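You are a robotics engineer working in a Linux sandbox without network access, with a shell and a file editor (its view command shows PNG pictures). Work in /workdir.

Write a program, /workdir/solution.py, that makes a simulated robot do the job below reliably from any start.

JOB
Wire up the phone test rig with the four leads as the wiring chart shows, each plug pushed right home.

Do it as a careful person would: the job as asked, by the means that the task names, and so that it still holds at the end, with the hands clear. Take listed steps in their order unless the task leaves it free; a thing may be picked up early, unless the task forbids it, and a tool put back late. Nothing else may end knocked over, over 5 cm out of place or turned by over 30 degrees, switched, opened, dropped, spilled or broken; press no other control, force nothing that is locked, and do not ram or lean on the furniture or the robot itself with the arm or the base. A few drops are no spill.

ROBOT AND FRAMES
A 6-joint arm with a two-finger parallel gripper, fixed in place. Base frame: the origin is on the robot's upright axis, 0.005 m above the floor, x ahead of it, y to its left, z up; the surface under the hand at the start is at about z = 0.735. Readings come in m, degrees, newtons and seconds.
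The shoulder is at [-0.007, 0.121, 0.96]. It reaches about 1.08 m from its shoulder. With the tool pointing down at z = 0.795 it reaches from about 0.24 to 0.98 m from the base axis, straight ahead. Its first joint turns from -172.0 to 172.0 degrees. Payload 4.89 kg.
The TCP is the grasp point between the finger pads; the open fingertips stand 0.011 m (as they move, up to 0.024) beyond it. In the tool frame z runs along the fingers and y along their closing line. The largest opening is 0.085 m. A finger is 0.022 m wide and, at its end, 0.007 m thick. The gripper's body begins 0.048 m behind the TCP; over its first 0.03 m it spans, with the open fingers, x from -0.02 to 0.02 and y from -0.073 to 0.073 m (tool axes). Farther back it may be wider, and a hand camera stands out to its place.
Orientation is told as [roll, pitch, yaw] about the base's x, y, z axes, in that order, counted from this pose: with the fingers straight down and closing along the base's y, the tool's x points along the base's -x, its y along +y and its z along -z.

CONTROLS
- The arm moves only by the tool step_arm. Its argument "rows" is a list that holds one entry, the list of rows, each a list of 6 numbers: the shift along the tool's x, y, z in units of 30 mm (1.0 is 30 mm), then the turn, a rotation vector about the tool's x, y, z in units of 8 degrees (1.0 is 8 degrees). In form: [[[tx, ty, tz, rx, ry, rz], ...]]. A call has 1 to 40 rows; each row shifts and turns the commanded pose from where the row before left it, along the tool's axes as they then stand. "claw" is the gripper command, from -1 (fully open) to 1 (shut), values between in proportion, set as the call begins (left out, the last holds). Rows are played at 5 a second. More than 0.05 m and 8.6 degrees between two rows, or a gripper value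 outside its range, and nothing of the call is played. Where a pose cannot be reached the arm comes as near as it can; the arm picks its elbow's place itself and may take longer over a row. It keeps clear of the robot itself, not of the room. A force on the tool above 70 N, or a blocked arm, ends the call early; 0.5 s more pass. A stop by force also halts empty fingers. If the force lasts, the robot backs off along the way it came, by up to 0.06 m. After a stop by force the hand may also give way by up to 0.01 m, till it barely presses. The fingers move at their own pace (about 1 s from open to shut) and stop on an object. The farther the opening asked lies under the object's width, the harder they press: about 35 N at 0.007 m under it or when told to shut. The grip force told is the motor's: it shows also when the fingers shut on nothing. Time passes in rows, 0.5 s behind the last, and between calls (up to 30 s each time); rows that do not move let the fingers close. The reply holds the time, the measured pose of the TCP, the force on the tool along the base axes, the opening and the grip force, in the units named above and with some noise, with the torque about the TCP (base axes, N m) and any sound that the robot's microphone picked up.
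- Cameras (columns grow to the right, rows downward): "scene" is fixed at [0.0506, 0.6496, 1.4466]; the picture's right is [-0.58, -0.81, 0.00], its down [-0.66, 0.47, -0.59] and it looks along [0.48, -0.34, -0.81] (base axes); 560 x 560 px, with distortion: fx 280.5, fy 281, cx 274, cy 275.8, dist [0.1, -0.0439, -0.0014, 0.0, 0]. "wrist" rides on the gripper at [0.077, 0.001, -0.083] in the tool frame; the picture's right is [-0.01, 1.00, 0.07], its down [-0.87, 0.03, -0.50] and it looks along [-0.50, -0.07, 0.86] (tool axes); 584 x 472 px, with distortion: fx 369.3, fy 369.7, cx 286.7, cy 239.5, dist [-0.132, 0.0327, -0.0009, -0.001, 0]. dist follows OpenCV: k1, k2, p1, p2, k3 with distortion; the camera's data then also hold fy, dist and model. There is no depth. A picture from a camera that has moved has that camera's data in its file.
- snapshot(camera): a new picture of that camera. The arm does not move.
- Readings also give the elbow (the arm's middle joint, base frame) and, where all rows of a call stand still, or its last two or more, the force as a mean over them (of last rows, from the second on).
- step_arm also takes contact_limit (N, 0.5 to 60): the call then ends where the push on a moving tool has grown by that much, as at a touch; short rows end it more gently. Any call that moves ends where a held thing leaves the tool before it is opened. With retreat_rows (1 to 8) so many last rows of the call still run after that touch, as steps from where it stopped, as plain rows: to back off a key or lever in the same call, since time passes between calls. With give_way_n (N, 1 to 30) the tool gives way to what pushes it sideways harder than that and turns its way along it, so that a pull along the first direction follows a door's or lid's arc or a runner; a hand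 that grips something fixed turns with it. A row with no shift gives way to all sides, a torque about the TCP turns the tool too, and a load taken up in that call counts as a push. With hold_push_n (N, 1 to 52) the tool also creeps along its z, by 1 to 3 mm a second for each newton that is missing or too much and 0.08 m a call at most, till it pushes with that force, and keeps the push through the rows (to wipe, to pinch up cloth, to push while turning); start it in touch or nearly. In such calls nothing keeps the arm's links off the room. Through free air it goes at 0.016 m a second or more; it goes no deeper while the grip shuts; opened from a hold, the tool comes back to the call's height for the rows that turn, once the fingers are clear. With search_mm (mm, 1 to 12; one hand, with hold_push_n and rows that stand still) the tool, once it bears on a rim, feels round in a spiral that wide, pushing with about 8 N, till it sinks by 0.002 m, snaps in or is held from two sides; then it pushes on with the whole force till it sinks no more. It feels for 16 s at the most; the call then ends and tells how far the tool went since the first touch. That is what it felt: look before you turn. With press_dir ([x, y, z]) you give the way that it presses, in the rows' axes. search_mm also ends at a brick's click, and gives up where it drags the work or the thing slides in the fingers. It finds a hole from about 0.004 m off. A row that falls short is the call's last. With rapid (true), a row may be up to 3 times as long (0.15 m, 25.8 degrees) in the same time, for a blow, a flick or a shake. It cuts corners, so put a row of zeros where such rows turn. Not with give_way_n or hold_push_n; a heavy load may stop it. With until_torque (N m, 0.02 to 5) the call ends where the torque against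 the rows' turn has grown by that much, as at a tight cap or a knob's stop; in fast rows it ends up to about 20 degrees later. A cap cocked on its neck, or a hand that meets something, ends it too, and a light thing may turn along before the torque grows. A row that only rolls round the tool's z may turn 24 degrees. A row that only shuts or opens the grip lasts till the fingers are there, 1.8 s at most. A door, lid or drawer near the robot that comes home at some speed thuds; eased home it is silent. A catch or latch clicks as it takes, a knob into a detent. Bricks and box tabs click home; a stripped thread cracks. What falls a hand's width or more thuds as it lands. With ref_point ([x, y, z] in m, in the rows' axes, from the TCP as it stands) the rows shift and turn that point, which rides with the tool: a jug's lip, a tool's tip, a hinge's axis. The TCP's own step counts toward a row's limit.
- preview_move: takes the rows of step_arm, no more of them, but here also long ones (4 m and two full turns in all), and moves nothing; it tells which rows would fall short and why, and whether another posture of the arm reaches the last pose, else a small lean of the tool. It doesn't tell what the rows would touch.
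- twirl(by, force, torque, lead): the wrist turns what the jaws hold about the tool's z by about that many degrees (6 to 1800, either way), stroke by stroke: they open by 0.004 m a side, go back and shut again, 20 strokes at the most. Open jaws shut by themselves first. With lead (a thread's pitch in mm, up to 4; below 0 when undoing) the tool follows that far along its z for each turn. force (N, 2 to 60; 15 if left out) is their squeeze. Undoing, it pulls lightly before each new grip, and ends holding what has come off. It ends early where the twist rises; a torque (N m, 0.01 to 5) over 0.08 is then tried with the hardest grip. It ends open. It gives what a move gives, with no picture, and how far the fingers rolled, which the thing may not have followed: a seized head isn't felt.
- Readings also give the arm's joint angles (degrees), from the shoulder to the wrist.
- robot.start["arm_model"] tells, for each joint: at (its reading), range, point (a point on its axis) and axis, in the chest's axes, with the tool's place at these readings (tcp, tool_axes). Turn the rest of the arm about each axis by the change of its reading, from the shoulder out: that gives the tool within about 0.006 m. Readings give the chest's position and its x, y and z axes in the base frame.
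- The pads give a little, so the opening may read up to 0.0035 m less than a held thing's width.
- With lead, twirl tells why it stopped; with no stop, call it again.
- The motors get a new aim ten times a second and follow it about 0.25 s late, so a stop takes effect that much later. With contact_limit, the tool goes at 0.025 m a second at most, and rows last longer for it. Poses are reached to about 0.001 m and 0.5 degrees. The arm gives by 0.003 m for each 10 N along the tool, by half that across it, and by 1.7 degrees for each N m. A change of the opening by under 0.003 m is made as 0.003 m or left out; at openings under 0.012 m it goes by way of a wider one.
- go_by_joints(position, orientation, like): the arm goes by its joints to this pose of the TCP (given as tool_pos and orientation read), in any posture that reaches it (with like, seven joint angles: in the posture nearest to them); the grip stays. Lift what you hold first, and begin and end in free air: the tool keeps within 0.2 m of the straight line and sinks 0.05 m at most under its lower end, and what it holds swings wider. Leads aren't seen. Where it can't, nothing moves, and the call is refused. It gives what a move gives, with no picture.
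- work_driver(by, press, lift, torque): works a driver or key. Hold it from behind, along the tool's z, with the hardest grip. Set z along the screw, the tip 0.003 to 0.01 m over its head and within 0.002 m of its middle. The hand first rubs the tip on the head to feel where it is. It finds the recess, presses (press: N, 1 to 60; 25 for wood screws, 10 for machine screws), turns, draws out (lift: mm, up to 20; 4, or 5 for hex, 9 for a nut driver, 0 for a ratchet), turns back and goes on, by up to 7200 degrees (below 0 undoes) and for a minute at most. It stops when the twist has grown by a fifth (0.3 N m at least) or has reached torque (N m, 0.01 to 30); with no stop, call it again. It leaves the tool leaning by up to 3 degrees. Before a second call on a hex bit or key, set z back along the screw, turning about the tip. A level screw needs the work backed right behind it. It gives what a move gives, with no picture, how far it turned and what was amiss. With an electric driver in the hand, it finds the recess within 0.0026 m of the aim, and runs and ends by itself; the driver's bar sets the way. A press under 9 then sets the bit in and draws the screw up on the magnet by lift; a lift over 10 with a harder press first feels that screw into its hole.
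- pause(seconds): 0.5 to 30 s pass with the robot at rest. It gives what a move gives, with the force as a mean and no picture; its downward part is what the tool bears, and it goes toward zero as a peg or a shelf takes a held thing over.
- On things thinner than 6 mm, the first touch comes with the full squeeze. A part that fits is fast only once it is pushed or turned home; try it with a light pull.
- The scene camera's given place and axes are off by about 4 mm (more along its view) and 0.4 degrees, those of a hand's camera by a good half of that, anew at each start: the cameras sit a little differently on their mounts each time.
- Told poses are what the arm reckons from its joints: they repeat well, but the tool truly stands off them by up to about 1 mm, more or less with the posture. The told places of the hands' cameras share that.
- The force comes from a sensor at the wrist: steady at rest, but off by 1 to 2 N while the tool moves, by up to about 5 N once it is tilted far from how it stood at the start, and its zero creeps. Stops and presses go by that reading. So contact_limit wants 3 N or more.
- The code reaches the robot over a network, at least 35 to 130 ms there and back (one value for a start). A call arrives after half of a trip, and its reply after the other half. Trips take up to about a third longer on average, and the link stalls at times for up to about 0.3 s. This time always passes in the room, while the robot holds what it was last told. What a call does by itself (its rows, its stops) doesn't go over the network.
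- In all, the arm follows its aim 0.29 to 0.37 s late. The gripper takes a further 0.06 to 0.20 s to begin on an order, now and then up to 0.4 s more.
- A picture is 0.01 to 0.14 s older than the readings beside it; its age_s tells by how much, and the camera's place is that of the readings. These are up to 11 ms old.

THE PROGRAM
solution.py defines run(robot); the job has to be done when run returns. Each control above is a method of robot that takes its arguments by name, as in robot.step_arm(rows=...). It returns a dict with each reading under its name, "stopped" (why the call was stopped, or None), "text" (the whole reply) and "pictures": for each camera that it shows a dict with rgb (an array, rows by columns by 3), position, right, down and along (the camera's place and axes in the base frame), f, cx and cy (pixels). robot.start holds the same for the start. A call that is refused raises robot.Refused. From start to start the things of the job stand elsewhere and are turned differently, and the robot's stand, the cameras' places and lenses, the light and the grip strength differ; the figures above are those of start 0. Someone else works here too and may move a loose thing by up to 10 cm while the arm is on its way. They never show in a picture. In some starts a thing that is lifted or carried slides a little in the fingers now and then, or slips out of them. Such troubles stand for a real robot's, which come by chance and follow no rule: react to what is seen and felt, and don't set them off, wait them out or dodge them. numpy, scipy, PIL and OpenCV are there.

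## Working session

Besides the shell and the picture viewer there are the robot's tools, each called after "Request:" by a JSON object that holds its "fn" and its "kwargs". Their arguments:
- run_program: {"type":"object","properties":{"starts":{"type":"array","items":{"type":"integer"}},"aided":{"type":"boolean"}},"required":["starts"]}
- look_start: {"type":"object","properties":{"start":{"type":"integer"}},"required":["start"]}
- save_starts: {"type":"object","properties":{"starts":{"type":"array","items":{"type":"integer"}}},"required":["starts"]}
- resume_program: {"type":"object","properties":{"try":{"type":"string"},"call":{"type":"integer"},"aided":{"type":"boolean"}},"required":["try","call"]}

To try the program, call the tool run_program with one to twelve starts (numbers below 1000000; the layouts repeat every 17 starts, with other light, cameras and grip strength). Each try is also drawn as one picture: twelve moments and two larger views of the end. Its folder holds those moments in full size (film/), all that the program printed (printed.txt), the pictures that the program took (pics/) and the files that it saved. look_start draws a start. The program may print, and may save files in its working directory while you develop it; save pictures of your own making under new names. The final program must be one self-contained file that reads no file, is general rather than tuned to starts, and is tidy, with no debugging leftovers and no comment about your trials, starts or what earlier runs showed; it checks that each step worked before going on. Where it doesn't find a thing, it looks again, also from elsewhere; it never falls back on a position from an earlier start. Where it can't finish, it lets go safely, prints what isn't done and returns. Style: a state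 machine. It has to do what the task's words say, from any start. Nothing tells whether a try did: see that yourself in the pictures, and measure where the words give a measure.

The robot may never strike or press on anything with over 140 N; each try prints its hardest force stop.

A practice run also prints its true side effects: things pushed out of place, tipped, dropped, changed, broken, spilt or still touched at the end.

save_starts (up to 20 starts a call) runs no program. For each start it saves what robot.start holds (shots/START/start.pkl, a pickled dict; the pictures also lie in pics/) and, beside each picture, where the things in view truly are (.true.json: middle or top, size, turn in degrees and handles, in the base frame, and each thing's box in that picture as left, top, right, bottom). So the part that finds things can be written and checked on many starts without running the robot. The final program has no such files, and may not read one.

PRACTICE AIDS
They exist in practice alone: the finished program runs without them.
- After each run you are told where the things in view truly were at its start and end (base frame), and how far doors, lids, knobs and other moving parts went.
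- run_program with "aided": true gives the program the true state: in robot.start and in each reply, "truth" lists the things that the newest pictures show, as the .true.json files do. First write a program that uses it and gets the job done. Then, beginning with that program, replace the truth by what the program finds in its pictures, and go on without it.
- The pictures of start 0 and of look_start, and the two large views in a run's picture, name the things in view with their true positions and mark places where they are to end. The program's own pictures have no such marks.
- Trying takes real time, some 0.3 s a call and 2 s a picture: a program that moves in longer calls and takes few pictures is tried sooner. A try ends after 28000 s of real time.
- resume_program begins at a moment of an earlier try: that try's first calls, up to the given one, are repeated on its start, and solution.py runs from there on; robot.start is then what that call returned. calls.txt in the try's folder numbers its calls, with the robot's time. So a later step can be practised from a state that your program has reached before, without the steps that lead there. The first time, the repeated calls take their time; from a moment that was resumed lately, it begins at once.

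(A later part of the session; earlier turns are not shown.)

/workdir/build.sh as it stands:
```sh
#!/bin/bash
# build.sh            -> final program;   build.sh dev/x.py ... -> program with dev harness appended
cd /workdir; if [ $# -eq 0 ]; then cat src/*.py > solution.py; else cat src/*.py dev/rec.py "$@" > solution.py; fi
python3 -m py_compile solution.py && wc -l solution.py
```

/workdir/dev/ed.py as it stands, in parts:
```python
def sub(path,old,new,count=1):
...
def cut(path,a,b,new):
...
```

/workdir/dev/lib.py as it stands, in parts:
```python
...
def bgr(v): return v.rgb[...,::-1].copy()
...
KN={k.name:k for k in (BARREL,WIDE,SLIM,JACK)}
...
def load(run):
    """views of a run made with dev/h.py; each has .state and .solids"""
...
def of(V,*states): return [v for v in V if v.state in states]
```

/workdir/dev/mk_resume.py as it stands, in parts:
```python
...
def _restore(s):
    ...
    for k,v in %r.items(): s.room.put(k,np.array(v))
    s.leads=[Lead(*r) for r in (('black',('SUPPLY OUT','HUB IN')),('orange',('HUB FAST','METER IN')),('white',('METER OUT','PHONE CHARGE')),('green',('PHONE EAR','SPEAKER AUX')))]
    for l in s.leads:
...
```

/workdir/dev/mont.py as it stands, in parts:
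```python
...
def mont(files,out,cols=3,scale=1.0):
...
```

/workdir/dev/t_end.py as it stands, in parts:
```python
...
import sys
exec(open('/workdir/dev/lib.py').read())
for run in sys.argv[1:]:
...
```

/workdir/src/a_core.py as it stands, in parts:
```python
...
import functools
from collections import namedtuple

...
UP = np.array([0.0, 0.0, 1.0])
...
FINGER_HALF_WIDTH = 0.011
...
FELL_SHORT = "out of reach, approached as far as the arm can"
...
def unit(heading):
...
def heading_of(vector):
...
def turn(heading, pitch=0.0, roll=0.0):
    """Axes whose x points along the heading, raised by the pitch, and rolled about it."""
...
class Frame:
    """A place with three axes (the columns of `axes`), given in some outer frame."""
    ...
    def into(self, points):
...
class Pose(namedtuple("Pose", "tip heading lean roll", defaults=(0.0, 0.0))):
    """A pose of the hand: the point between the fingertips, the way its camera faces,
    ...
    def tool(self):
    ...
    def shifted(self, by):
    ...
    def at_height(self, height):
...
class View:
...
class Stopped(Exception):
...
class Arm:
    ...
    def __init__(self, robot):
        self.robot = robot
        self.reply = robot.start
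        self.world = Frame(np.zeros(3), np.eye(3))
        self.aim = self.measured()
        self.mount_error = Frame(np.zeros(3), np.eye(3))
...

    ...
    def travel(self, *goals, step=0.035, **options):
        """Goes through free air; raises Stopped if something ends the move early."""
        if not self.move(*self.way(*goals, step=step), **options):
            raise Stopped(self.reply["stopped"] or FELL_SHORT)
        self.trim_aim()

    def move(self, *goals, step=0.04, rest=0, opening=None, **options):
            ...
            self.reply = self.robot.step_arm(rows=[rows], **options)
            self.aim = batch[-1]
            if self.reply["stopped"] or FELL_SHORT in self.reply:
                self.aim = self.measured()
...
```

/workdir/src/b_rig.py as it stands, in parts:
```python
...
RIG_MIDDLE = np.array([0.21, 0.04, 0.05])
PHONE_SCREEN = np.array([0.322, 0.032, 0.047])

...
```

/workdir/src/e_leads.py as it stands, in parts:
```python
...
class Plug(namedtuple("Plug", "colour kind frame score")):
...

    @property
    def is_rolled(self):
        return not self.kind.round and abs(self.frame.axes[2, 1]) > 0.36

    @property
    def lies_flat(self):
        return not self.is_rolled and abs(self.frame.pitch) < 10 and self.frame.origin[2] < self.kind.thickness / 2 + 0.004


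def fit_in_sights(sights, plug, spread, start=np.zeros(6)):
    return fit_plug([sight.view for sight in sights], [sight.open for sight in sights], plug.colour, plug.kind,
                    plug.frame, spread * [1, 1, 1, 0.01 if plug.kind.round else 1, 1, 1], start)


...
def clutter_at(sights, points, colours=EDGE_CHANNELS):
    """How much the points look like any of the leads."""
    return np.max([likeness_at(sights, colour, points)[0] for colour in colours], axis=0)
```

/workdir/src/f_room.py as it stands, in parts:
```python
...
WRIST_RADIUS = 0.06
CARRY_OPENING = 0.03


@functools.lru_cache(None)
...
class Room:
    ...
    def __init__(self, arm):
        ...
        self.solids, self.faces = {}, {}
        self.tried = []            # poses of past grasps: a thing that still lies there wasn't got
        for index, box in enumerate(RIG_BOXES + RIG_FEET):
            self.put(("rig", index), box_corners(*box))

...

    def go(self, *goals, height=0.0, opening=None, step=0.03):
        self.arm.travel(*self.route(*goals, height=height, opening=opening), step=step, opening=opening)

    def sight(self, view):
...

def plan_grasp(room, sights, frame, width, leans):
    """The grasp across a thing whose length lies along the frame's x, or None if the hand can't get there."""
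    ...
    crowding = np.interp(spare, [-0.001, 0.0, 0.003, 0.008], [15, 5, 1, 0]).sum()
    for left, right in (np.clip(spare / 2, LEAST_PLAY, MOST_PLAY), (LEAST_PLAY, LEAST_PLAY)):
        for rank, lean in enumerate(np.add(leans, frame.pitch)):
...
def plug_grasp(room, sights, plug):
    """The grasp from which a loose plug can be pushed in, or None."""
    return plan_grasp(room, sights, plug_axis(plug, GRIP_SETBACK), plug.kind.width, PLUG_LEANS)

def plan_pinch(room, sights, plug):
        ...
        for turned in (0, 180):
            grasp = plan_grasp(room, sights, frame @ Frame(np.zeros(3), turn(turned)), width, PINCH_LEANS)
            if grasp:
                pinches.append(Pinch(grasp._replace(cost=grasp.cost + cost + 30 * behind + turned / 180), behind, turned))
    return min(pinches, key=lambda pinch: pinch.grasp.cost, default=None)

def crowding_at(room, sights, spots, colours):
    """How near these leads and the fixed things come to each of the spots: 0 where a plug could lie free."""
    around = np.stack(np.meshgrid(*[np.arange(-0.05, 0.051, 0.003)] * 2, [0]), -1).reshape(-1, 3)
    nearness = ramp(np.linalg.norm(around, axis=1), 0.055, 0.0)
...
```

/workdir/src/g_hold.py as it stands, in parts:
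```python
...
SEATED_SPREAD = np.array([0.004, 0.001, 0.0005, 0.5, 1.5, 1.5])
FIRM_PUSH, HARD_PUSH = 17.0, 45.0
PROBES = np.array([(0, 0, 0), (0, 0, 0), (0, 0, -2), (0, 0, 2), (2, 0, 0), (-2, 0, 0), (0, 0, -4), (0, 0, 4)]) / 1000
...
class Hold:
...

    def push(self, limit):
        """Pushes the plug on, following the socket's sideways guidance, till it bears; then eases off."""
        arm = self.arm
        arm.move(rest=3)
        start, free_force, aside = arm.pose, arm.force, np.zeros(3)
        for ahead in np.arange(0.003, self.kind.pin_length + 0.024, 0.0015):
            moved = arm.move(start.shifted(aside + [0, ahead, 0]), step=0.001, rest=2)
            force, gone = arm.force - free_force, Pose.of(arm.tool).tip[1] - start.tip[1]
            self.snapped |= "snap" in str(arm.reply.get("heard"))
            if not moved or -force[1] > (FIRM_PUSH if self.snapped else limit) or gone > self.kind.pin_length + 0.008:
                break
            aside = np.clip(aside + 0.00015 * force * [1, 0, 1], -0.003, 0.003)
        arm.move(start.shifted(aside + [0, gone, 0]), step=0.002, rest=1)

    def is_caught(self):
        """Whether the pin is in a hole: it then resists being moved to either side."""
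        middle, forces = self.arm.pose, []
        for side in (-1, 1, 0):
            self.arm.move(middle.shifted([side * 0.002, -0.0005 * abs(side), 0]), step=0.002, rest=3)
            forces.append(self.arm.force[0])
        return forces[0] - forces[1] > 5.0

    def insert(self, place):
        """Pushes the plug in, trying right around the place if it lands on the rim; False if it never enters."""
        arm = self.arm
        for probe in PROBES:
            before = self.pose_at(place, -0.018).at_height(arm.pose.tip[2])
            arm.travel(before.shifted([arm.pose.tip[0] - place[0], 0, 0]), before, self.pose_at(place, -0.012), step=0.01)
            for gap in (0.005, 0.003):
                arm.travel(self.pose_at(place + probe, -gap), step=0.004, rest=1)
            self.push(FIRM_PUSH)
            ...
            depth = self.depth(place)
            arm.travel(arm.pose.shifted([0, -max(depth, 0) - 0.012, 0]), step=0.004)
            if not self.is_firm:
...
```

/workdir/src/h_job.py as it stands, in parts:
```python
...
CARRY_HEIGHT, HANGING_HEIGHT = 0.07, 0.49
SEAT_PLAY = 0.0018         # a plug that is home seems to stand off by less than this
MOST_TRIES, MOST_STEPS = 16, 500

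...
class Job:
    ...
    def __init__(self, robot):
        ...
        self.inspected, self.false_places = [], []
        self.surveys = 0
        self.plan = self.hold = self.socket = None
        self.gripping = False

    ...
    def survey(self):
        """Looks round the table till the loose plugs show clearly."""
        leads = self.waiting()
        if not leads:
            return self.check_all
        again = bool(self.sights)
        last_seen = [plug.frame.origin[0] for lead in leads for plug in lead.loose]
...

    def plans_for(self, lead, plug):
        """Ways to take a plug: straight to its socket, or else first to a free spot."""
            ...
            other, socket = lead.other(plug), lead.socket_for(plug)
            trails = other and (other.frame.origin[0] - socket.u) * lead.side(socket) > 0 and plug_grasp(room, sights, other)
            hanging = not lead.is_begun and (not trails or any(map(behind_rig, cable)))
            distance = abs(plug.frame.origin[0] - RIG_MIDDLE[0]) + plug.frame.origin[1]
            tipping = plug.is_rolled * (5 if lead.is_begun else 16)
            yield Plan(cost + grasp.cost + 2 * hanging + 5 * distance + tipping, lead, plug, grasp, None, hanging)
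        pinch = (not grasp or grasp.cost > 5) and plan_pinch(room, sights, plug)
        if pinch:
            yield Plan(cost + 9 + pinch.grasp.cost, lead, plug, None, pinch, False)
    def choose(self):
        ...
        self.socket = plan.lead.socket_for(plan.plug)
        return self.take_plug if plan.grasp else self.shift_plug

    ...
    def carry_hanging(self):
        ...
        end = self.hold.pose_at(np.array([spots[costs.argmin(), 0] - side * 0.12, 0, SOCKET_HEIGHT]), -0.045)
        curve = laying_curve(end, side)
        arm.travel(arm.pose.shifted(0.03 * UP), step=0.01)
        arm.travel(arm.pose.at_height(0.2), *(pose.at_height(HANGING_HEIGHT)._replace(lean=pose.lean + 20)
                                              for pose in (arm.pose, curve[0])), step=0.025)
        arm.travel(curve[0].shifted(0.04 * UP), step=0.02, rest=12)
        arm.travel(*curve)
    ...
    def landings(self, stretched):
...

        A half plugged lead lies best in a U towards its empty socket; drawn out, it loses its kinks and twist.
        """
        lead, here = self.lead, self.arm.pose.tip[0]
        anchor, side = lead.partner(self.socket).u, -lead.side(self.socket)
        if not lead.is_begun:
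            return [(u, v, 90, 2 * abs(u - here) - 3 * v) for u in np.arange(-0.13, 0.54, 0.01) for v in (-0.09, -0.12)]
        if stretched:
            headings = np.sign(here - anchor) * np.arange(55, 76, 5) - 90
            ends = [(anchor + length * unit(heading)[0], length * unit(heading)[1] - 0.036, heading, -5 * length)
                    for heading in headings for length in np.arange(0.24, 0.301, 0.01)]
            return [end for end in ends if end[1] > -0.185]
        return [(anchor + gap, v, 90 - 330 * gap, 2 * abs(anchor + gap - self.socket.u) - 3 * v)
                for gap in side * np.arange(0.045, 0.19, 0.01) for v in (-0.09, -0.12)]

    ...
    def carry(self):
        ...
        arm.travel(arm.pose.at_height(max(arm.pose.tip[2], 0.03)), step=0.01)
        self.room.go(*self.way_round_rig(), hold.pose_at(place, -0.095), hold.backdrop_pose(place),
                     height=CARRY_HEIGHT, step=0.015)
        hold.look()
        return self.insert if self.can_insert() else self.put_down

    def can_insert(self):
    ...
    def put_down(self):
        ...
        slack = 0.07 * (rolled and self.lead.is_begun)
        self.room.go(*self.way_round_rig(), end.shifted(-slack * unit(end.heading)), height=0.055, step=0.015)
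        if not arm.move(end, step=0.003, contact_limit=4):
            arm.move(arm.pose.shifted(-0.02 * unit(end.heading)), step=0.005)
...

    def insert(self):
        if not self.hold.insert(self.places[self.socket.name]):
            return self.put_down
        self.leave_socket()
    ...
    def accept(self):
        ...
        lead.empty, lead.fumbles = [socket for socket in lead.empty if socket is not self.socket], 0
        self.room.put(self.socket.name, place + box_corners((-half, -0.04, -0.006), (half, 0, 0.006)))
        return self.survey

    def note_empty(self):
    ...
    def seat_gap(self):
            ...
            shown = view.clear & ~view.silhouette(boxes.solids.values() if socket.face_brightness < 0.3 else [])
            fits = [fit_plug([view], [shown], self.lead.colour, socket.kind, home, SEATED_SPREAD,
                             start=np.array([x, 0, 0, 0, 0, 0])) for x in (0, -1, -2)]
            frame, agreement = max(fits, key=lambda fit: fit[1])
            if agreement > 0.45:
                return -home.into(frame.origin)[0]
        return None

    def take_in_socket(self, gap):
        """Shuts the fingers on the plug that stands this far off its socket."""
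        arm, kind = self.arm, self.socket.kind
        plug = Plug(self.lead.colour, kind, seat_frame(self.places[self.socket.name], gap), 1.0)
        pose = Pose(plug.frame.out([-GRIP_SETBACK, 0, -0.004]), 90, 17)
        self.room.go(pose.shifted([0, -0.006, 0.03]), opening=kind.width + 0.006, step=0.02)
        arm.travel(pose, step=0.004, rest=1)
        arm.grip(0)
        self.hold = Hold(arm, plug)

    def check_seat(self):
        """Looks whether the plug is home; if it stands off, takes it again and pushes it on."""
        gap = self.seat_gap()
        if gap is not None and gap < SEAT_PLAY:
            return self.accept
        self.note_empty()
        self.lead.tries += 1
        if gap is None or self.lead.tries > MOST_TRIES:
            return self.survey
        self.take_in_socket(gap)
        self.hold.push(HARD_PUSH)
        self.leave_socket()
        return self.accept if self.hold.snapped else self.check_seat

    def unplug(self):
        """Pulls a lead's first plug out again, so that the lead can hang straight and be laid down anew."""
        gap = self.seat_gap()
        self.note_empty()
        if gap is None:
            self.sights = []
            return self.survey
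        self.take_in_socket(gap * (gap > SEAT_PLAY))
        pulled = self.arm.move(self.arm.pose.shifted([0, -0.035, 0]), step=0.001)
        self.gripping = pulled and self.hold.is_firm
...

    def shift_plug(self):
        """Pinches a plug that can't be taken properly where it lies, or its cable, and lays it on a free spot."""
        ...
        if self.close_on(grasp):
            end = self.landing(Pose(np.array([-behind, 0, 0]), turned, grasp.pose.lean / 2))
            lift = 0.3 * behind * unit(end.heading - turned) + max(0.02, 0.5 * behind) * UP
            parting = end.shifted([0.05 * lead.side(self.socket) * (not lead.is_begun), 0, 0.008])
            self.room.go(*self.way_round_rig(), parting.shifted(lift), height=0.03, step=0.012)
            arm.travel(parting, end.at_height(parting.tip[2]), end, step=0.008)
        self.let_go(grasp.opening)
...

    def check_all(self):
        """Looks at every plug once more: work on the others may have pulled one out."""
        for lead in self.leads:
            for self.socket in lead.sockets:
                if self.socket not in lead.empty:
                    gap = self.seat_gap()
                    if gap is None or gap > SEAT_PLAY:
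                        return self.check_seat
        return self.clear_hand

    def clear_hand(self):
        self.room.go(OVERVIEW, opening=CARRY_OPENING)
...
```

View /workdir/v/a.png

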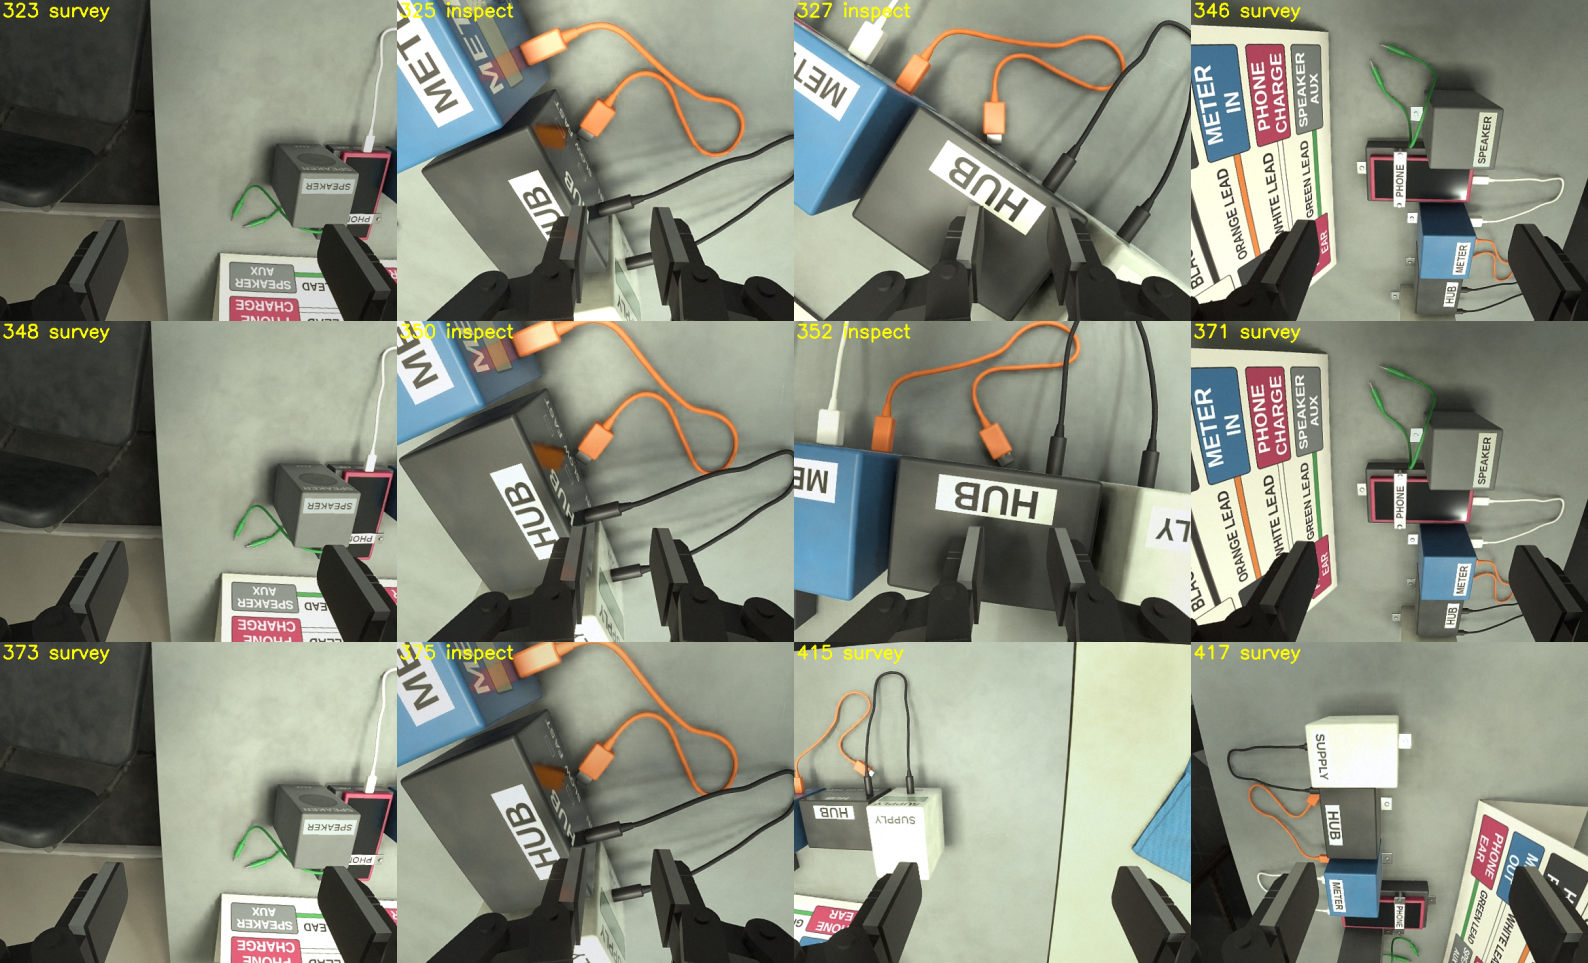

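```bash
cd /workdir && cat > dev/t_force.py <<'E'
import re,sys
for run in sys.argv[1:]:
    t=open('/workdir/runs/%s/out.txt'%run).read()
    g=[float(x) for x in re.findall(r'grip (\S+)',t)]
    out={}
    for k,ok,d,seq in re.findall(r'push (\w+) (\w+) off .*? d (\S+) \|(.*)',t):
        if '*' in seq:
            f=[float(x.split(':')[1]) for x in seq.split('*')[0].split()[:-1]]
            out.setdefault(k,[]).append('%.0f'%max(f,default=0))
    print(run,'grip %.0f'%max(g,default=0),' '.join(k+':'+','.join(v) for k,v in sorted(out.items())))
E
python3 dev/t_force.py $(cd runs; ls -d 013* 014* 016* 023*)
```

```text
013_start7 grip 91 
014_start0 grip 35 barrel:20,9 jack:26,10 slim:14,13 wide:9
014_start1 grip 82 barrel:13,14 jack:9,13 slim:13,12 wide:14,17
014_start2 grip 29 slim:14,13 wide:13,13
016_start0 grip 35 barrel:23,9 jack:31,16 slim:12,14 wide:48,7
016_start11 grip 0 
016_start13 grip 28 barrel:12,12 jack:13,14 slim:12,12 wide:11
016_start2 grip 30 barrel:13,16 jack:16,15 slim:16,13 wide:13,14
016_start3 grip 23 barrel:4,6 jack:6,8 slim:5,6 wide:6,9
016_start4 grip 43 barrel:5,10 jack:10,9 slim:7,15 wide:19,8
016_start5 grip 55 barrel:24,14 jack:15,22 slim:16,16 wide:25,17
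016_start6 grip 83 barrel:8,9 jack:12,12 slim:8,9 wide:12,9
023_start18 grip 88 barrel:6,9 jack:5,8 slim:13,8 wide:9,48
023_start22 grip 91 barrel:13,5 jack:18,8 slim:9,11,9 wide:19,9
023_start24 grip 50 barrel:36,29 jack:31,39 slim:24,22 wide:25,28
023_start25 grip 51 barrel:39,43 jack:42,36 slim:17,38 wide:36,22
023_start26 grip 37 barrel:9,11 jack:9,14 slim:9,9 wide:13,9
023_start27 grip 74 barrel:13,17 jack:28,23 slim:16,20 wide:15,20
023_start28 grip 22 barrel:23,27 jack:23,18 slim:14,21 wide:17,44
023_start29 grip 72 barrel:46 jack:34,44 slim:33,22 wide:36,17
023_start30 grip 87 barrel:8,10 jack:16,9 slim:7,7 wide:8,7
023_start31 grip 64 barrel:6,4 jack:6,6,8 slim:6,8,8,6 wide:5,5,6
023_start32 grip 79 barrel:41,49 jack:28,32 slim:16,22 wide:24,21
023_start33 grip 22 barrel:27,18 jack:23,20 slim:17,16 wide:15,15
```

```bash
cd /workdir && cat dev/ed.py && cp -r src /tmp/src_023 && cat > /tmp/e1.py <<'E'
exec(open('dev/ed.py').read())
sub(B,"PHONE_SCREEN = np.array([0.322, 0.032, 0.047])","PHONE_SCREEN = np.array([0.322, 0.048, 0.047])")
# ---- arm
sub(A,"""        self.reply = robot.start
        self.world""","""        self.reply = robot.start
        self.sounds = ""
        self.world""")
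sub(A,"""    @property
    def gap(self):
        return self.reply["gripper_width"]
""","""    @property
    def torque(self):
        return np.array(self.reply["wrist_torque"]) @ self.world.axes

    @property
    def gap(self):
        return self.reply["gripper_width"]

    def heard(self, sound):
        \"\"\"Whether this sound was made since it was last asked for.\"\"\"
        made, self.sounds = sound in self.sounds, self.sounds.replace(sound, "")
        return made
""")
sub(A,"""        \"\"\"Goes through free air; raises Stopped if something ends the move early.\"\"\"
        if not self.move(*self.way(*goals, step=step), **options):
            raise Stopped(self.reply["stopped"] or FELL_SHORT)
""","""        \"\"\"Goes through free air; if something ends the move early, goes back and raises Stopped.\"\"\"
        start, way = self.pose, self.way(*goals, step=step)
        if not self.move(*way, **options):
            reason, here = self.reply["stopped"] or FELL_SHORT, self.pose
            reached = np.argmin([np.linalg.norm(pose.tip - here.tip) for pose in way])
            self.move(*way[:reached][::-1], start)
            raise Stopped(reason)
""")
sub(A,"""            self.aim = batch[-1]
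            if self""","""            self.sounds += str(self.reply.get("heard") or "")
            self.aim = batch[-1]
            if self""")
# ---- hold
sub(G,"FIRM_PUSH, HARD_PUSH = 17.0, 45.0","FIRM_PUSH, SEATING_PUSH, HARD_PUSH = 17.0, 28.0, 57.0")
cut(G,"    def push(self, limit):","    def is_caught(self):",'''    def push(self, limit):
        """Pushes the plug on till it bears, giving way to the socket's guidance in place and pitch; then eases off."""
        def pose(ahead, sag):
            swung = start.shifted(aside + [0, ahead, -pin[1] * np.radians(tilt)])
            return swung._replace(lean=start.lean + tilt + sag)

        arm, torques = self.arm, []
        for rest in (1, 1, 3):
            arm.move(rest=rest)
            torques.append(arm.torque)
        arm.heard("snap")
        start, free_force, free_torque = arm.pose, arm.force, np.mean(torques, axis=0)
        pin = self.frame(start.tool()).out([BODY_HALF + self.kind.pin_length / 2, 0, 0]) - start.tip
        lever = start.tool().origin - start.tip - pin
        aside, tilt, sag = np.zeros(3), 0.0, 0.0
        for ahead in np.arange(0.003, self.kind.pin_length + 0.028, 0.0015):
            moved = arm.move(pose(ahead, sag), step=0.001, rest=2)
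            force, there = arm.force - free_force, Pose.of(arm.tool)
            gone = there.tip[1] - start.tip[1]
            self.snapped |= arm.heard("snap")
            if not moved or -force[1] > (FIRM_PUSH if self.snapped else limit) or gone > self.kind.pin_length + 0.008:
                break
            bending = (arm.torque - free_torque + np.cross(lever, force))[0]
            aside = np.clip(aside + 0.00015 * force * [1, 0, 1], -0.003, 0.003)
            tilt = np.clip(tilt + 5 * (bending - np.clip(bending, -0.12, 0.12)), -4, 9)
            sag = arm.pose.lean - there.lean
        arm.move(pose(gone + 0.0008, 0), step=0.002, rest=1)
        self.snapped |= arm.heard("snap")

''')
sub(G,"            arm.travel(arm.pose.shifted([0, -max(depth, 0) - 0.012, 0]), step=0.004)","            arm.move(arm.pose.shifted([0, -max(depth, 0) - 0.012, 0]), step=0.004)")
sub(G,"middle.shifted([side * 0.002, -0.0005 * abs(side), 0])","middle.shifted([side * 0.002, -0.0008 - 0.0005 * abs(side), 0])")
# ---- room
sub(F,"""    def go(self, *goals, height=0.0, opening=None, step=0.03):
        self.arm.travel(*self.route(*goals, height=height, opening=opening), step=step, opening=opening)
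""","""    def go(self, goal, opening=None, step=0.03):
        self.arm.travel(*self.route(goal, opening=opening), step=step, opening=opening)

    def drag(self, *goals, height):
        \"\"\"Goes with a lead in the hand, and stops if the lead catches on something.\"\"\"
        self.arm.travel(*self.route(*goals, height=height), step=0.015, contact_limit=SNAG_FORCE)
""")
sub(F,"CARRY_OPENING = 0.03\n","CARRY_OPENING = 0.03\nSNAG_FORCE = 10.0\n")
sub(F,"""wasn't got
""","""wasn't got
        self.raised = []           # colours of the leads that stand out of a socket, over the table
""")
sub(F,"""def plan_grasp(room, sights, frame, width, leans):""",'''def cable_above(sights, points, colours):
    """Whether one of these leads runs through the air above each of the points."""
    columns = (points * [1, 1, 0])[..., None, :] + np.arange(0.012, SOCKET_HEIGHT + 0.003, 0.002)[:, None] * UP
    return (clutter_at(sights, columns, colours) > 0.8).any(-1)


def plan_grasp(room, sights, frame, width, leans):''')
sub(E,"""    return np.max([likeness_at(sights, colour, points)[0] for colour in colours], axis=0)""","""    bare = np.zeros(points.shape[:-1])
    return np.max([bare] + [likeness_at(sights, colour, points)[0] for colour in colours], axis=0)""")
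E
python3 /tmp/e1.py
cat > dev/t_over.py <<'E'
# overhang test for each take
import sys,re
exec(open('/workdir/dev/lib.py').read())
ims=[]
for run in sys.argv[1:]:
    a,V=load(run); S=[]; txt=open('/workdir/runs/%s/out.txt'%run).read()
    COL={'SUPPLY OUT':'black','HUB IN':'black','HUB FAST':'orange','METER IN':'orange','METER OUT':'white','PHONE CHARGE':'white','PHONE EAR':'green','SPEAKER AUX':'green'}
    for v in V:
        if v.state=='survey' and np.linalg.norm(Pose.of(v.tool).tip-FRONT_VIEW.tip)<0.1: S=[]
        if v.state in('survey','inspect'): S.append(v)
        elif v.state=='take_plug':
            m=re.findall(r'plan \S+ (\w+) (\w+) .*\n%d t\d+ TAKE'%(v.call-2),txt)[-1]; col,k=m[0],KN[m[1]]
            raised={COL[n] for n in v.solids if n in COL}
            if not raised: continue
            sights=[Sight(w,w.solids.values()) for w in S]; p=Pose.of(v.tool); f=Frame(p.tip,turn(p.heading))
            off=np.arange(-v.opening/2-.009,v.opening/2+.009,0.001); P=strip_across(f,off)
            o=cable_above(sights,P,raised-{col}).sum(); own=cable_above(sights,P[np.abs(off)>k.width/2+.004],raised&{col}).sum()
            if o or own:
                s='%s %s o%d own%d'%(run[-2:],col,o,own); print(s,v.call)
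                im=cv2.resize(bgr(v),None,fx=.55,fy=.55); cv2.putText(im,s,(3,20),0,0.6,(0,255,255),2); ims.append((o+own,im))
mont([i for _,i in sorted(ims,key=lambda x:-x[0])][:15],'/workdir/v/a.png',5,1)
E
python3 dev/t_over.py $(cd runs; ls -d 023*) | tr '\n' ';'
```

```text
def sub(path,old,new,count=1):
    path='/workdir/src/'+path; s=open(path).read(); assert old in s,(path,old); open(path,'w').write(s.replace(old,new,count))
def cut(path,a,b,new):
    path='/workdir/src/'+path; s=open(path).read(); i=s.index(a); j=s.index(b,i) if b else len(s); open(path,'w').write(s[:i]+new+s[j:])
A,B,C,D,E,F,G,H='a_core.py b_rig.py c_sockets.py d_chart.py e_leads.py f_room.py g_hold.py h_job.py'.split()
22 orange o1 own0 440;28 green o3 own0 384;29 white o13 own0 360;29 green o98 own0 518;30 green o6 own0 246;31 white o125 own0 257;31 white o128 own0 271;31 white o31 own0 620;31 white o10 own0 678;31 orange o5 own0 943;33 orange o16 own0 317;
```

View /workdir/v/a.png

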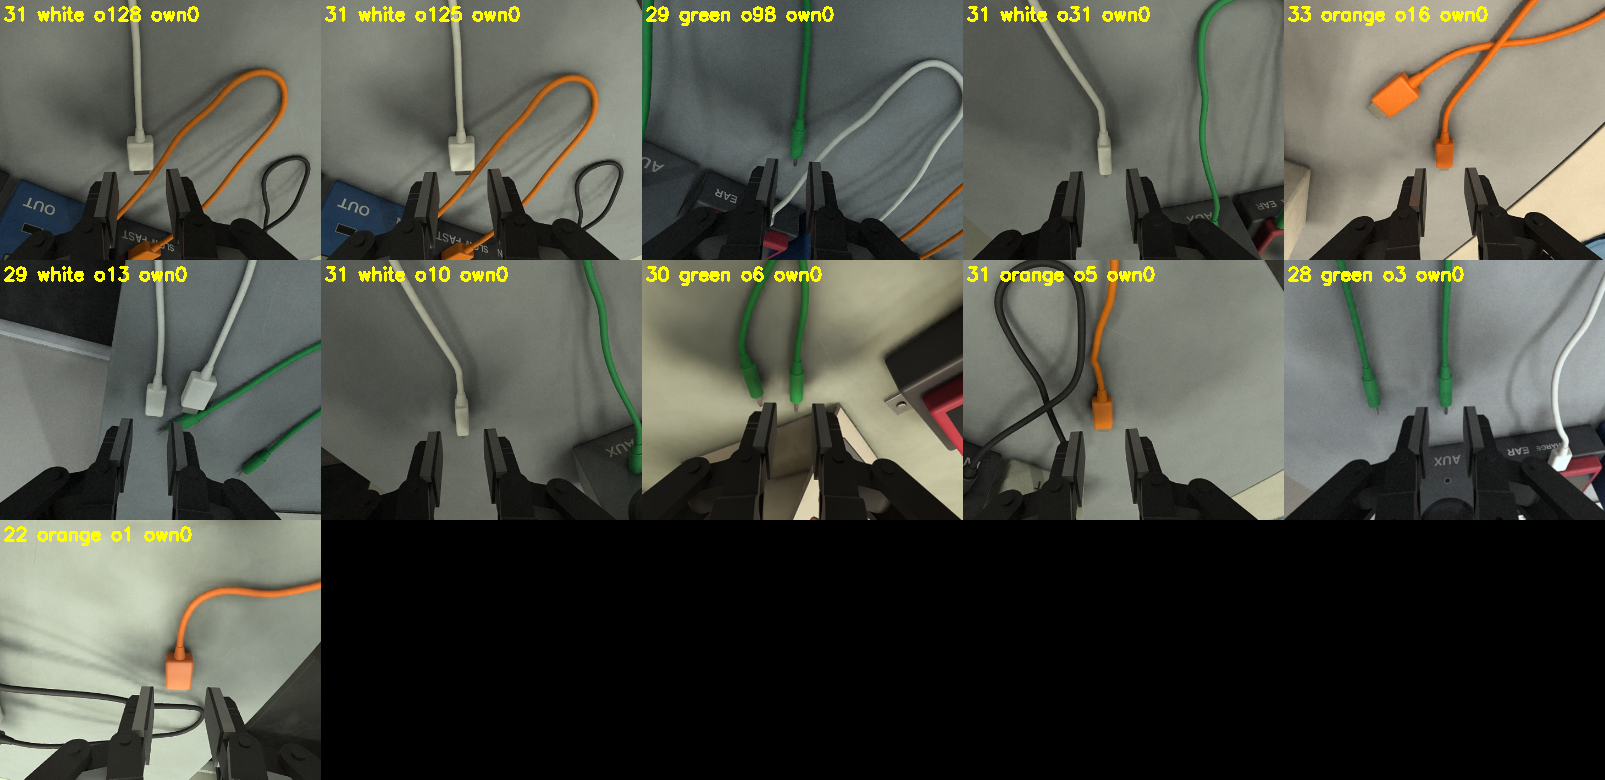

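```bash
cd /workdir && cat > /tmp/e2.py <<'E'
exec(open('dev/ed.py').read())
sub(F,"        self.raised = []           # colours","        self.raised = set()        # colours")
cut(F,"def cable_above(","    for left, right in (np.clip",'''def cable_above(sights, points, colours):
    """Whether one of these leads runs through the air above each of the points."""
    columns = (points * [1, 1, 0])[..., None, :] + np.arange(0.012, SOCKET_HEIGHT + 0.003, 0.002)[:, None] * UP
    return (clutter_at(sights, columns, colours) > 0.8).any(-1)


def overhang(room, sights, colour, frame, half_width):
    """How surely (0 to 1) the fingers would meet a raised cable on their way down to a piece of this lead."""
    offsets = np.arange(-half_width - 0.014, half_width + 0.0141, 0.002)
    points = strip_across(frame, offsets)[:, ::2]
    beside = points[np.abs(offsets) > half_width + 0.004]
    return ramp(cable_above(sights, points, room.raised - {colour}).sum()
                + cable_above(sights, beside, room.raised & {colour}).sum(), 5, 18)


def plan_grasp(room, sights, colour, frame, width, leans):
    """The grasp across a piece of a lead that lies along the frame's x, or None if the hand can't get there."""
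    spare = side_room(sights, frame, width / 2) - FINGER_THICKNESS
    crowding = np.interp(spare, [-0.001, 0.0, 0.003, 0.008], [15, 5, 1, 0]).sum()
    crowding += 16 * overhang(room, sights, colour, frame, width / 2)
''')
sub(F,"plan_grasp(room, sights, plug_axis(","plan_grasp(room, sights, plug.colour, plug_axis(")
sub(F,"""            grasp = plan_grasp(room, sights, frame @ Frame(np.zeros(3), turn(turned)), width, PINCH_LEANS)
            if grasp:
                pinches.append(Pinch(grasp._replace(cost=grasp.cost + cost + 30 * behind + turned / 180), behind, turned))
""","""            grasp = plan_grasp(room, sights, plug.colour, frame @ Frame(np.zeros(3), turn(turned)), width, PINCH_LEANS)
            if grasp:
                total = grasp.cost + cost + 30 * behind + turned / 180
                pinches.append(Pinch(grasp._replace(cost=total), behind, turned))
""")
cut(F,"    around = np.stack(np.meshgrid(*[np.arange(-0.05",None,'''    lines = [np.arange(values.min() - 0.055, values.max() + 0.055, 0.003) for values in spots.T[:2]]
    points = np.stack(np.meshgrid(*lines, [CABLE_RADIUS]), -1).reshape(-1, 3)
    taken = (clutter_at(sights, points, colours) > 0.5) | (room.distance(points) < 0)
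    taken |= cable_above(sights, points, room.raised & set(colours))
    return ramp(np.linalg.norm(spots[:, None, :2] - points[taken, :2], axis=-1).min(1, initial=1.0), 0.055, 0.0)


def laying_curve(end, side, sweep):
    """Poses that let a hanging lead down in a U, its free plug first, on one side of the held one."""
    radius = 0.045
    leg = (LEAD_LENGTH - np.pi * radius) / 2
    poses = []
    for along in np.arange(LEAD_LENGTH - 0.055, 0, -0.0075):
        angle = np.clip((along - leg) / radius, 0, np.pi)
        back = min(along, leg) + radius * np.sin(angle) - max(along - leg - np.pi * radius, 0)
        rise = np.interp(along, [0, 0.05, 0.215, 0.315], [0.02, 0.03, 0.225, 0.31])
        poses.append(Pose(end.tip + [side * radius * (1 - np.cos(angle)), -back, rise],
                          90 + side * sweep * angle / np.pi, end.lean))
    return poses


''')
# ---- job
sub(H,"""SEAT_PLAY = 0.0018         # a plug that is home seems to stand off by less than this
MOST_TRIES, MOST_STEPS = 16, 500""","""SEAT_PLAY = 0.001          # a plug that is home seems to stand off by less than this
MOST_TRIES, MOST_PRESSES, MOST_STEPS = 20, 4, 600""")
sub(H,"""        self.surveys = 0
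""","""        self.surveys = 0
        self.presses = Counter()   # how often the plug in each socket was taken again and pressed on
""")
sub(A,"from collections import namedtuple","from collections import Counter, namedtuple")
sub(H,"""        leads = self.waiting()
        if not leads:
            return self.check_all
""","""        leads = self.waiting()
        if self.arm.heard("pop") or not leads:
            return self.check_all
""")
sub(H,"""            tipping = plug.is_rolled * (5 if lead.is_begun else 16)
            yield Plan(cost + grasp.cost + 2 * hanging + 5 * distance + tipping, lead, plug, grasp, None, hanging)
""","""            tipping = plug.is_rolled * (5 if lead.is_begun else 16)
            effort = grasp.cost + 2 * hanging + 5 * distance + tipping + 3 * self.is_hemmed_in(lead, socket)
            yield Plan(cost + effort, lead, plug, grasp, None, hanging)
""")
sub(H,"""    def plans_for(self, lead, plug):""",'''    def is_hemmed_in(self, lead, socket):
        """Whether a lead that is begun at this socket would come to lie against one that is plugged in."""
        filled = [end.u for other in self.leads for end in other.sockets if end not in other.empty]
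        return not lead.is_begun and any(0 < (u - socket.u) * lead.side(socket) < 0.16 for u in filled)

    def plans_for(self, lead, plug):''')
sub(H,"""            trails = other and (other.frame.origin[0] - socket.u) * lead.side(socket) > 0 and plug_grasp(room, sights, other)
            hanging = not lead.is_begun and (not trails or any(map(behind_rig, cable)))
""","""            trails = other and (other.frame.origin[0] - socket.u) * lead.side(socket) > 0
            drags_well = trails and plug_grasp(room, sights, other) and not any(map(behind_rig, cable))
            hanging = not (lead.is_begun or drags_well)
""")
sub(H,"""        curve = laying_curve(end, side)
        arm.travel(arm.pose.shifted(0.03 * UP), step=0.01)
        arm.travel(arm.pose.at_height(0.2), *(pose.at_height(HANGING_HEIGHT)._replace(lean=pose.lean + 20)
                                              for pose in (arm.pose, curve[0])), step=0.025)
""","""        for sweep in range(130, 0, -15):
            curve = laying_curve(end, side, sweep)
            lifted, over = (pose.at_height(HANGING_HEIGHT)._replace(lean=pose.lean + 20) for pose in (arm.pose, curve[0]))
            if all(abs(arm.posture(pose)[1]) < 160 for pose in [over, *curve]):
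                break
        arm.travel(arm.pose.at_height(0.2), lifted, step=0.025, contact_limit=SNAG_FORCE)
        arm.travel(over, step=0.025)
""")
cut(H,"        lead, here = self.lead, self.arm.pose.tip[0]","        return [(anchor + gap, v, 90",'''        lead, here = self.lead, self.arm.pose.tip[0]
        anchor, side = lead.partner(self.socket).u, -lead.side(self.socket)
        if stretched:
            tail = [anchor, -0.036, 0] if lead.is_begun else (lead.other(self.plan.plug) or self.plan.plug).frame.origin
            ways = np.array([(u, v, 0) for u in np.arange(-0.2, 0.61, 0.01) for v in (-0.11, -0.14, -0.17)]) - tail
            return [(*(tail + way)[:2], heading_of(way), 5 * abs(length - 0.3) + 2 * (way[0] * (here - tail[0]) < 0))
                    for way, length in zip(ways, np.linalg.norm(ways, axis=1))
                    if 0.24 < length < (0.3 if lead.is_begun else 1.0)]
        if not lead.is_begun:
            return [(u, v, 90, 2 * abs(u - here) - 3 * v) for u in np.arange(-0.13, 0.54, 0.01) for v in (-0.09, -0.12)]
''')
sub(H,"A half plugged lead lies best in a U towards its empty socket; drawn out, it loses its kinks and twist.","A half plugged lead lies best in a U towards its empty socket. Drawn out, a lead loses its kinks and twist.")
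sub(H,"""        self.room.go(*self.way_round_rig(), hold.pose_at(place, -0.095), hold.backdrop_pose(place),
                     height=CARRY_HEIGHT, step=0.015)
        hold.look()
        return self.insert if self.can_insert() else self.put_down
""","""        self.room.drag(*self.way_round_rig(), hold.pose_at(place, -0.095), hold.backdrop_pose(place),
                       height=CARRY_HEIGHT)
        hold.look()
        return self.insert if self.can_insert() and "pop" not in arm.sounds else self.put_down
""")
sub(H,"""        self.room.go(*self.way_round_rig(), end.shifted(-slack * unit(end.heading)), height=0.055, step=0.015)
""","""        self.room.drag(*self.way_round_rig(), end.shifted(-slack * unit(end.heading)), height=0.055)
""")
sub(H,"""    def insert(self):
        if not""","""    def insert(self):
        self.presses[self.socket] = 0
        if not""")
sub(H,"""(half, 0, 0.006)))
""","""(half, 0, 0.006)))
        self.room.raised.add(lead.colour)
""")
cut(H,"            fits = [fit_plug([view], [shown], self.lead.colour","    def shift_plug(self):",'''            fits = [fit_plug([view], [shown], self.lead.colour, socket.kind, home, SEATED_SPREAD,
                             np.array([x, -askew / 3, 0, 0, 0, askew]))
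                    for x, askew in ((0, 0), (-1, 0), (-2, 0), (0, -4), (0, 4))]
            frame, agreement = max(fits, key=lambda fit: fit[1])
            if agreement > 0.45:
                shoulders = frame.out([[BODY_HALF, side * socket.kind.width / 2, 0] for side in (-1, 1)])
                return BODY_HALF - home.into(shoulders)[:, 0].min()
        return None

    def sits_home(self, gap):
        """Whether the plug counts as home: a gap that pressing doesn't close is put down to the camera."""
        presses = self.presses[self.socket]
        snapped = self.socket not in self.lead.empty
        return gap is not None and (snapped or presses >= MOST_PRESSES) and gap < SEAT_PLAY * min(1 + presses, 2.5)

    def take_in_socket(self, gap, setback=GRIP_SETBACK):
        """Shuts the fingers on the plug that stands this far off its socket; False if they get nothing."""
        arm, kind = self.arm, self.socket.kind
        plug = Plug(self.lead.colour, kind, seat_frame(self.places[self.socket.name], gap), 1.0)
        pose = Pose(plug.frame.out([-setback, 0, -0.003]), 90, 17)
        self.room.go(pose.shifted([0, -0.006, 0.03]), opening=kind.width + 0.005, step=0.02)
        arm.travel(pose, step=0.004, rest=1)
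        arm.grip(0)
        self.hold = Hold(arm, plug)
        return arm.gap > CABLE_RADIUS

    def check_seat(self):
        """Looks whether the plug is home; if it hasn't snapped in or stands off, takes it again and presses it on."""
        gap, lead, presses = self.seat_gap(), self.lead, self.presses[self.socket]
        if self.sits_home(gap):
            return self.accept
        if gap is None or gap > 2.5 * SEAT_PLAY:
            self.note_empty()
            lead.tries += 1
        if gap is None or lead.tries > MOST_TRIES and self.socket in lead.empty:
            self.sights = []
            return self.survey
        if presses >= MOST_PRESSES:
            return self.unplug
        self.presses[self.socket] += 1
        behind = BODY_HALF + FINGER_HALF_WIDTH + 0.001      # from here the fingers can't slide along the plug
        if self.take_in_socket(gap, behind if presses == 2 else GRIP_SETBACK):
            self.hold.push(HARD_PUSH if self.socket in lead.empty else SEATING_PUSH)
        self.leave_socket()
        return self.accept if self.hold.snapped else self.check_seat

    def unplug(self):
        """Pulls a plug out again; a lead that is then free is let hang straight and laid down anew."""
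        gap = self.seat_gap()
        self.note_empty()
        self.plan, self.lead.tries = None, self.lead.tries + 1
        if gap is None:
            self.sights = []
            return self.survey
        pulled = self.take_in_socket(gap) and self.arm.move(self.arm.pose.shifted([0, -0.035, 0]), step=0.001)
        self.arm.heard("pop")
        self.gripping = pulled and self.hold.is_firm
        if not self.gripping:
            self.leave_socket()
            return self.check_seat
        self.lead.restarts += 1
        return self.put_down if self.lead.is_begun else self.carry_hanging

''')
sub(H,"""            end = self.landing(Pose(np.array([-behind, 0, 0]), turned, grasp.pose.lean / 2))
""","""            sprang_back = lead.is_begun and lead.fumbles > 1
            end = self.landing(Pose(np.array([-behind, 0, 0]), turned, grasp.pose.lean / 2), stretched=sprang_back)
""")
sub(H,"""            self.room.go(*self.way_round_rig(), parting.shifted(lift), height=0.03, step=0.012)
""","""            self.room.drag(*self.way_round_rig(), parting.shifted(lift), height=0.03)
""")
cut(H,"    def check_all(self):","    def clear_hand",'''    def check_all(self):
        """Looks at every plug once more: work on the others may have pulled one out."""
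        for lead in self.leads:
            for self.socket in lead.sockets:
                if self.socket not in lead.empty and not self.sits_home(self.seat_gap()):
                    return self.check_seat
        return self.survey if self.waiting() else self.clear_hand

''')
E
python3 /tmp/e2.py && grep -n "room.go" src/*.py | cut -c1-150; grep -n "^Socket\|^Kind" src/*.py
```

```text
src/h_job.py:153:            self.room.go(pose, step=0.04)
src/h_job.py:184:            self.room.go(pose.shifted(shift), opening=FULL_OPENING, step=0.04)
src/h_job.py:248:                self.room.go(pose, opening=CARRY_OPENING)
src/h_job.py:285:        self.room.go(grasp.pose.shifted(0.03 * UP), opening=grasp.opening, step=0.02)
src/h_job.py:423:            self.room.go(pose, opening=CARRY_OPENING)
src/h_job.py:446:        self.room.go(pose.shifted([0, -0.006, 0.03]), opening=kind.width + 0.005, step=0.02)
src/h_job.py:492:        self.room.go(grasp.pose.shifted(0.03 * UP), opening=grasp.opening, step=0.02)
src/h_job.py:523:        self.room.go(OVERVIEW, opening=CARRY_OPENING)
src/c_sockets.py:3:Kind = namedtuple("Kind", "name round width thickness pin_length pin_width pin_thickness")
src/c_sockets.py:11:Socket = namedtuple("Socket", "name u kind face_brightness")
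```

```bash
cd /workdir && cat > /tmp/e3.py <<'E'
exec(open('dev/ed.py').read())
cut(H,"    def sits_home(self, gap):","    def take_in_socket",'''    def sits_home(self, gap):
        """Whether the plug counts as home; a small gap that pressing doesn't close is put down to the camera."""
        presses, snapped = self.presses[self.socket], self.socket not in self.lead.empty
        if gap is None:
            return False
        return gap < min(SEAT_PLAY * (1 + presses), LATCH_PLAY) if snapped else gap < SEAT_PLAY and presses > 1

''')
sub(H,"gap > 2.5 * SEAT_PLAY:","gap > LATCH_PLAY:")
sub(H,"MOST_TRIES, MOST_PRESSES","LATCH_PLAY = 0.0025        # one that stands off by more has left its catch\nMOST_TRIES, MOST_PRESSES")
sub(G,"-0.12, 0.12)), -4, 9)","-0.12, 0.12)), min(11 - start.lean, 0), 9)")
E
python3 /tmp/e3.py && ./build.sh dev/h.py && awk 'length>120{print FILENAME": "FNR": "length}' src/*.py; python3 -m pyflakes solution.py 2>/dev/null | head; cat dev/t_seat.py | head -30; time python3 dev/t_plan.py 023_start31 251-255 | tail -8
```

```text
2025 solution.py
src/e_leads.py: 194: 123
src/e_leads.py: 225: 123
src/f_room.py: 167: 122
src/g_hold.py: 65: 121
src/g_hold.py: 112: 122
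src/h_job.py: 309: 122
import sys
exec(open('/workdir/dev/lib.py').read())
a,V=load(sys.argv[1])
W=of(V,'check_seat','check_all')
ims=[]
for v in W:
    im=bgr(v); cv2.putText(im,str(v.call),(3,14),0,0.5,(0,255,255)); ims.append(im)
print(len(ims))
cv2.imwrite('/workdir/v/a.png',np.hstack(ims[:3]))
-- 251-255
white wide (0.200 -0.091 0.005) h131 p-0 s0.75 ['-0.4 g0.0 l14 ']
times 0.2 0.0
real	0m3.198s
user	0m2.858s
sys	0m0.315s
```

```bash
cd /workdir && cat dev/t_plan.py; cat dev/mk_resume.py
```

```text
# offline: detection + plans on the first survey of runs
import sys,time
exec(open('/workdir/dev/lib.py').read())
def job(a,V,lo,hi):
    j=Job.__new__(Job); j.arm=a; j.room=Room(a); W=[v for v in V if lo<=v.call<=hi]
    for k,s in W[-1].solids.items(): j.room.put(k,s)
    j.sights=[j.room.sight(v) for v in W]
    j.leads=[Lead(*r) for r in (('black',('SUPPLY OUT','HUB IN')),('orange',('HUB FAST','METER IN')),('white',('METER OUT','PHONE CHARGE')),('green',('PHONE EAR','SPEAKER AUX')))]
    for l in j.leads: l.empty=[s for s in l.sockets if s.name not in j.room.solids]
    t=time.time()
    for l in j.waiting(): l.loose=find_plugs(j.sights,l.colour,[s.kind for s in l.empty],True)
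    t1=time.time()
    for l in j.waiting():
        for p in l.loose:
            print('%s %s (%.3f %.3f %.3f) h%.0f p%.0f s%.2f'%(p.colour,p.kind.name,*p.frame.origin,p.frame.heading,p.frame.pitch,p.score),
              ['%.1f g%.1f l%.0f %s'%(q.cost,(q.grasp or q.pinch.grasp).cost,(q.grasp or q.pinch.grasp).pose.lean,'H'*q.hanging+('P%.3f,%d'%q.pinch[1:] if q.pinch else '')) for q in j.plans_for(l,p)])
    print('times %.1f %.1f'%(t1-t,time.time()-t1)); return j
if __name__=='__main__':
    a,V=load(sys.argv[1])
    for r in sys.argv[2:]: print('--',r); job(a,V,*map(int,r.split('-')))
# mk_resume.py RUN CALL [state] -> dev/xr.py ; then ./build.sh dev/h.py dev/xr.py
import sys
exec(open('/workdir/dev/lib.py').read())
run,call=sys.argv[1],int(sys.argv[2]); log=pickle.load(open('/workdir/runs/%s/log.pkl'%run,'rb')); c=0
for n,kw,r in log:
    if n not in('note','start'): c+=1
    if c>call: break
    if n=='note' and kw[0]=='state': st=kw
L=lambda x:repr(np.asarray(x).tolist())
open('/workdir/dev/xr.py','w').write('''
def _restore(s):
    a=s.arm; a.world=Frame(%s,%s); a.mount_error=Frame(%s,%s)
    a.robot.note('rig',a.world.origin,a.world.axes); a.robot.note('mount',a.mount_error.origin,a.mount_error.axes)
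    s.places={n:np.array([k.u,0,SOCKET_HEIGHT]) for n,k in SOCKETS.items()}
    for k,v in %r.items(): s.room.put(k,np.array(v))
    s.leads=[Lead(*r) for r in (('black',('SUPPLY OUT','HUB IN')),('orange',('HUB FAST','METER IN')),('white',('METER OUT','PHONE CHARGE')),('green',('PHONE EAR','SPEAKER AUX')))]
    for l in s.leads:
        l.empty=[k for k in l.sockets if k.name not in s.room.solids]
        if %r: l.tries=99 if l.colour not in %r else 10
    if %r: s.check_all=s.clear_hand
    return s.survey
Job.find_rig=_restore
'''%(*map(L,st[2:6]),{k:v.tolist() for k,v in st[6].items() if isinstance(k,str)},*[sys.argv[3:]]*3))
```

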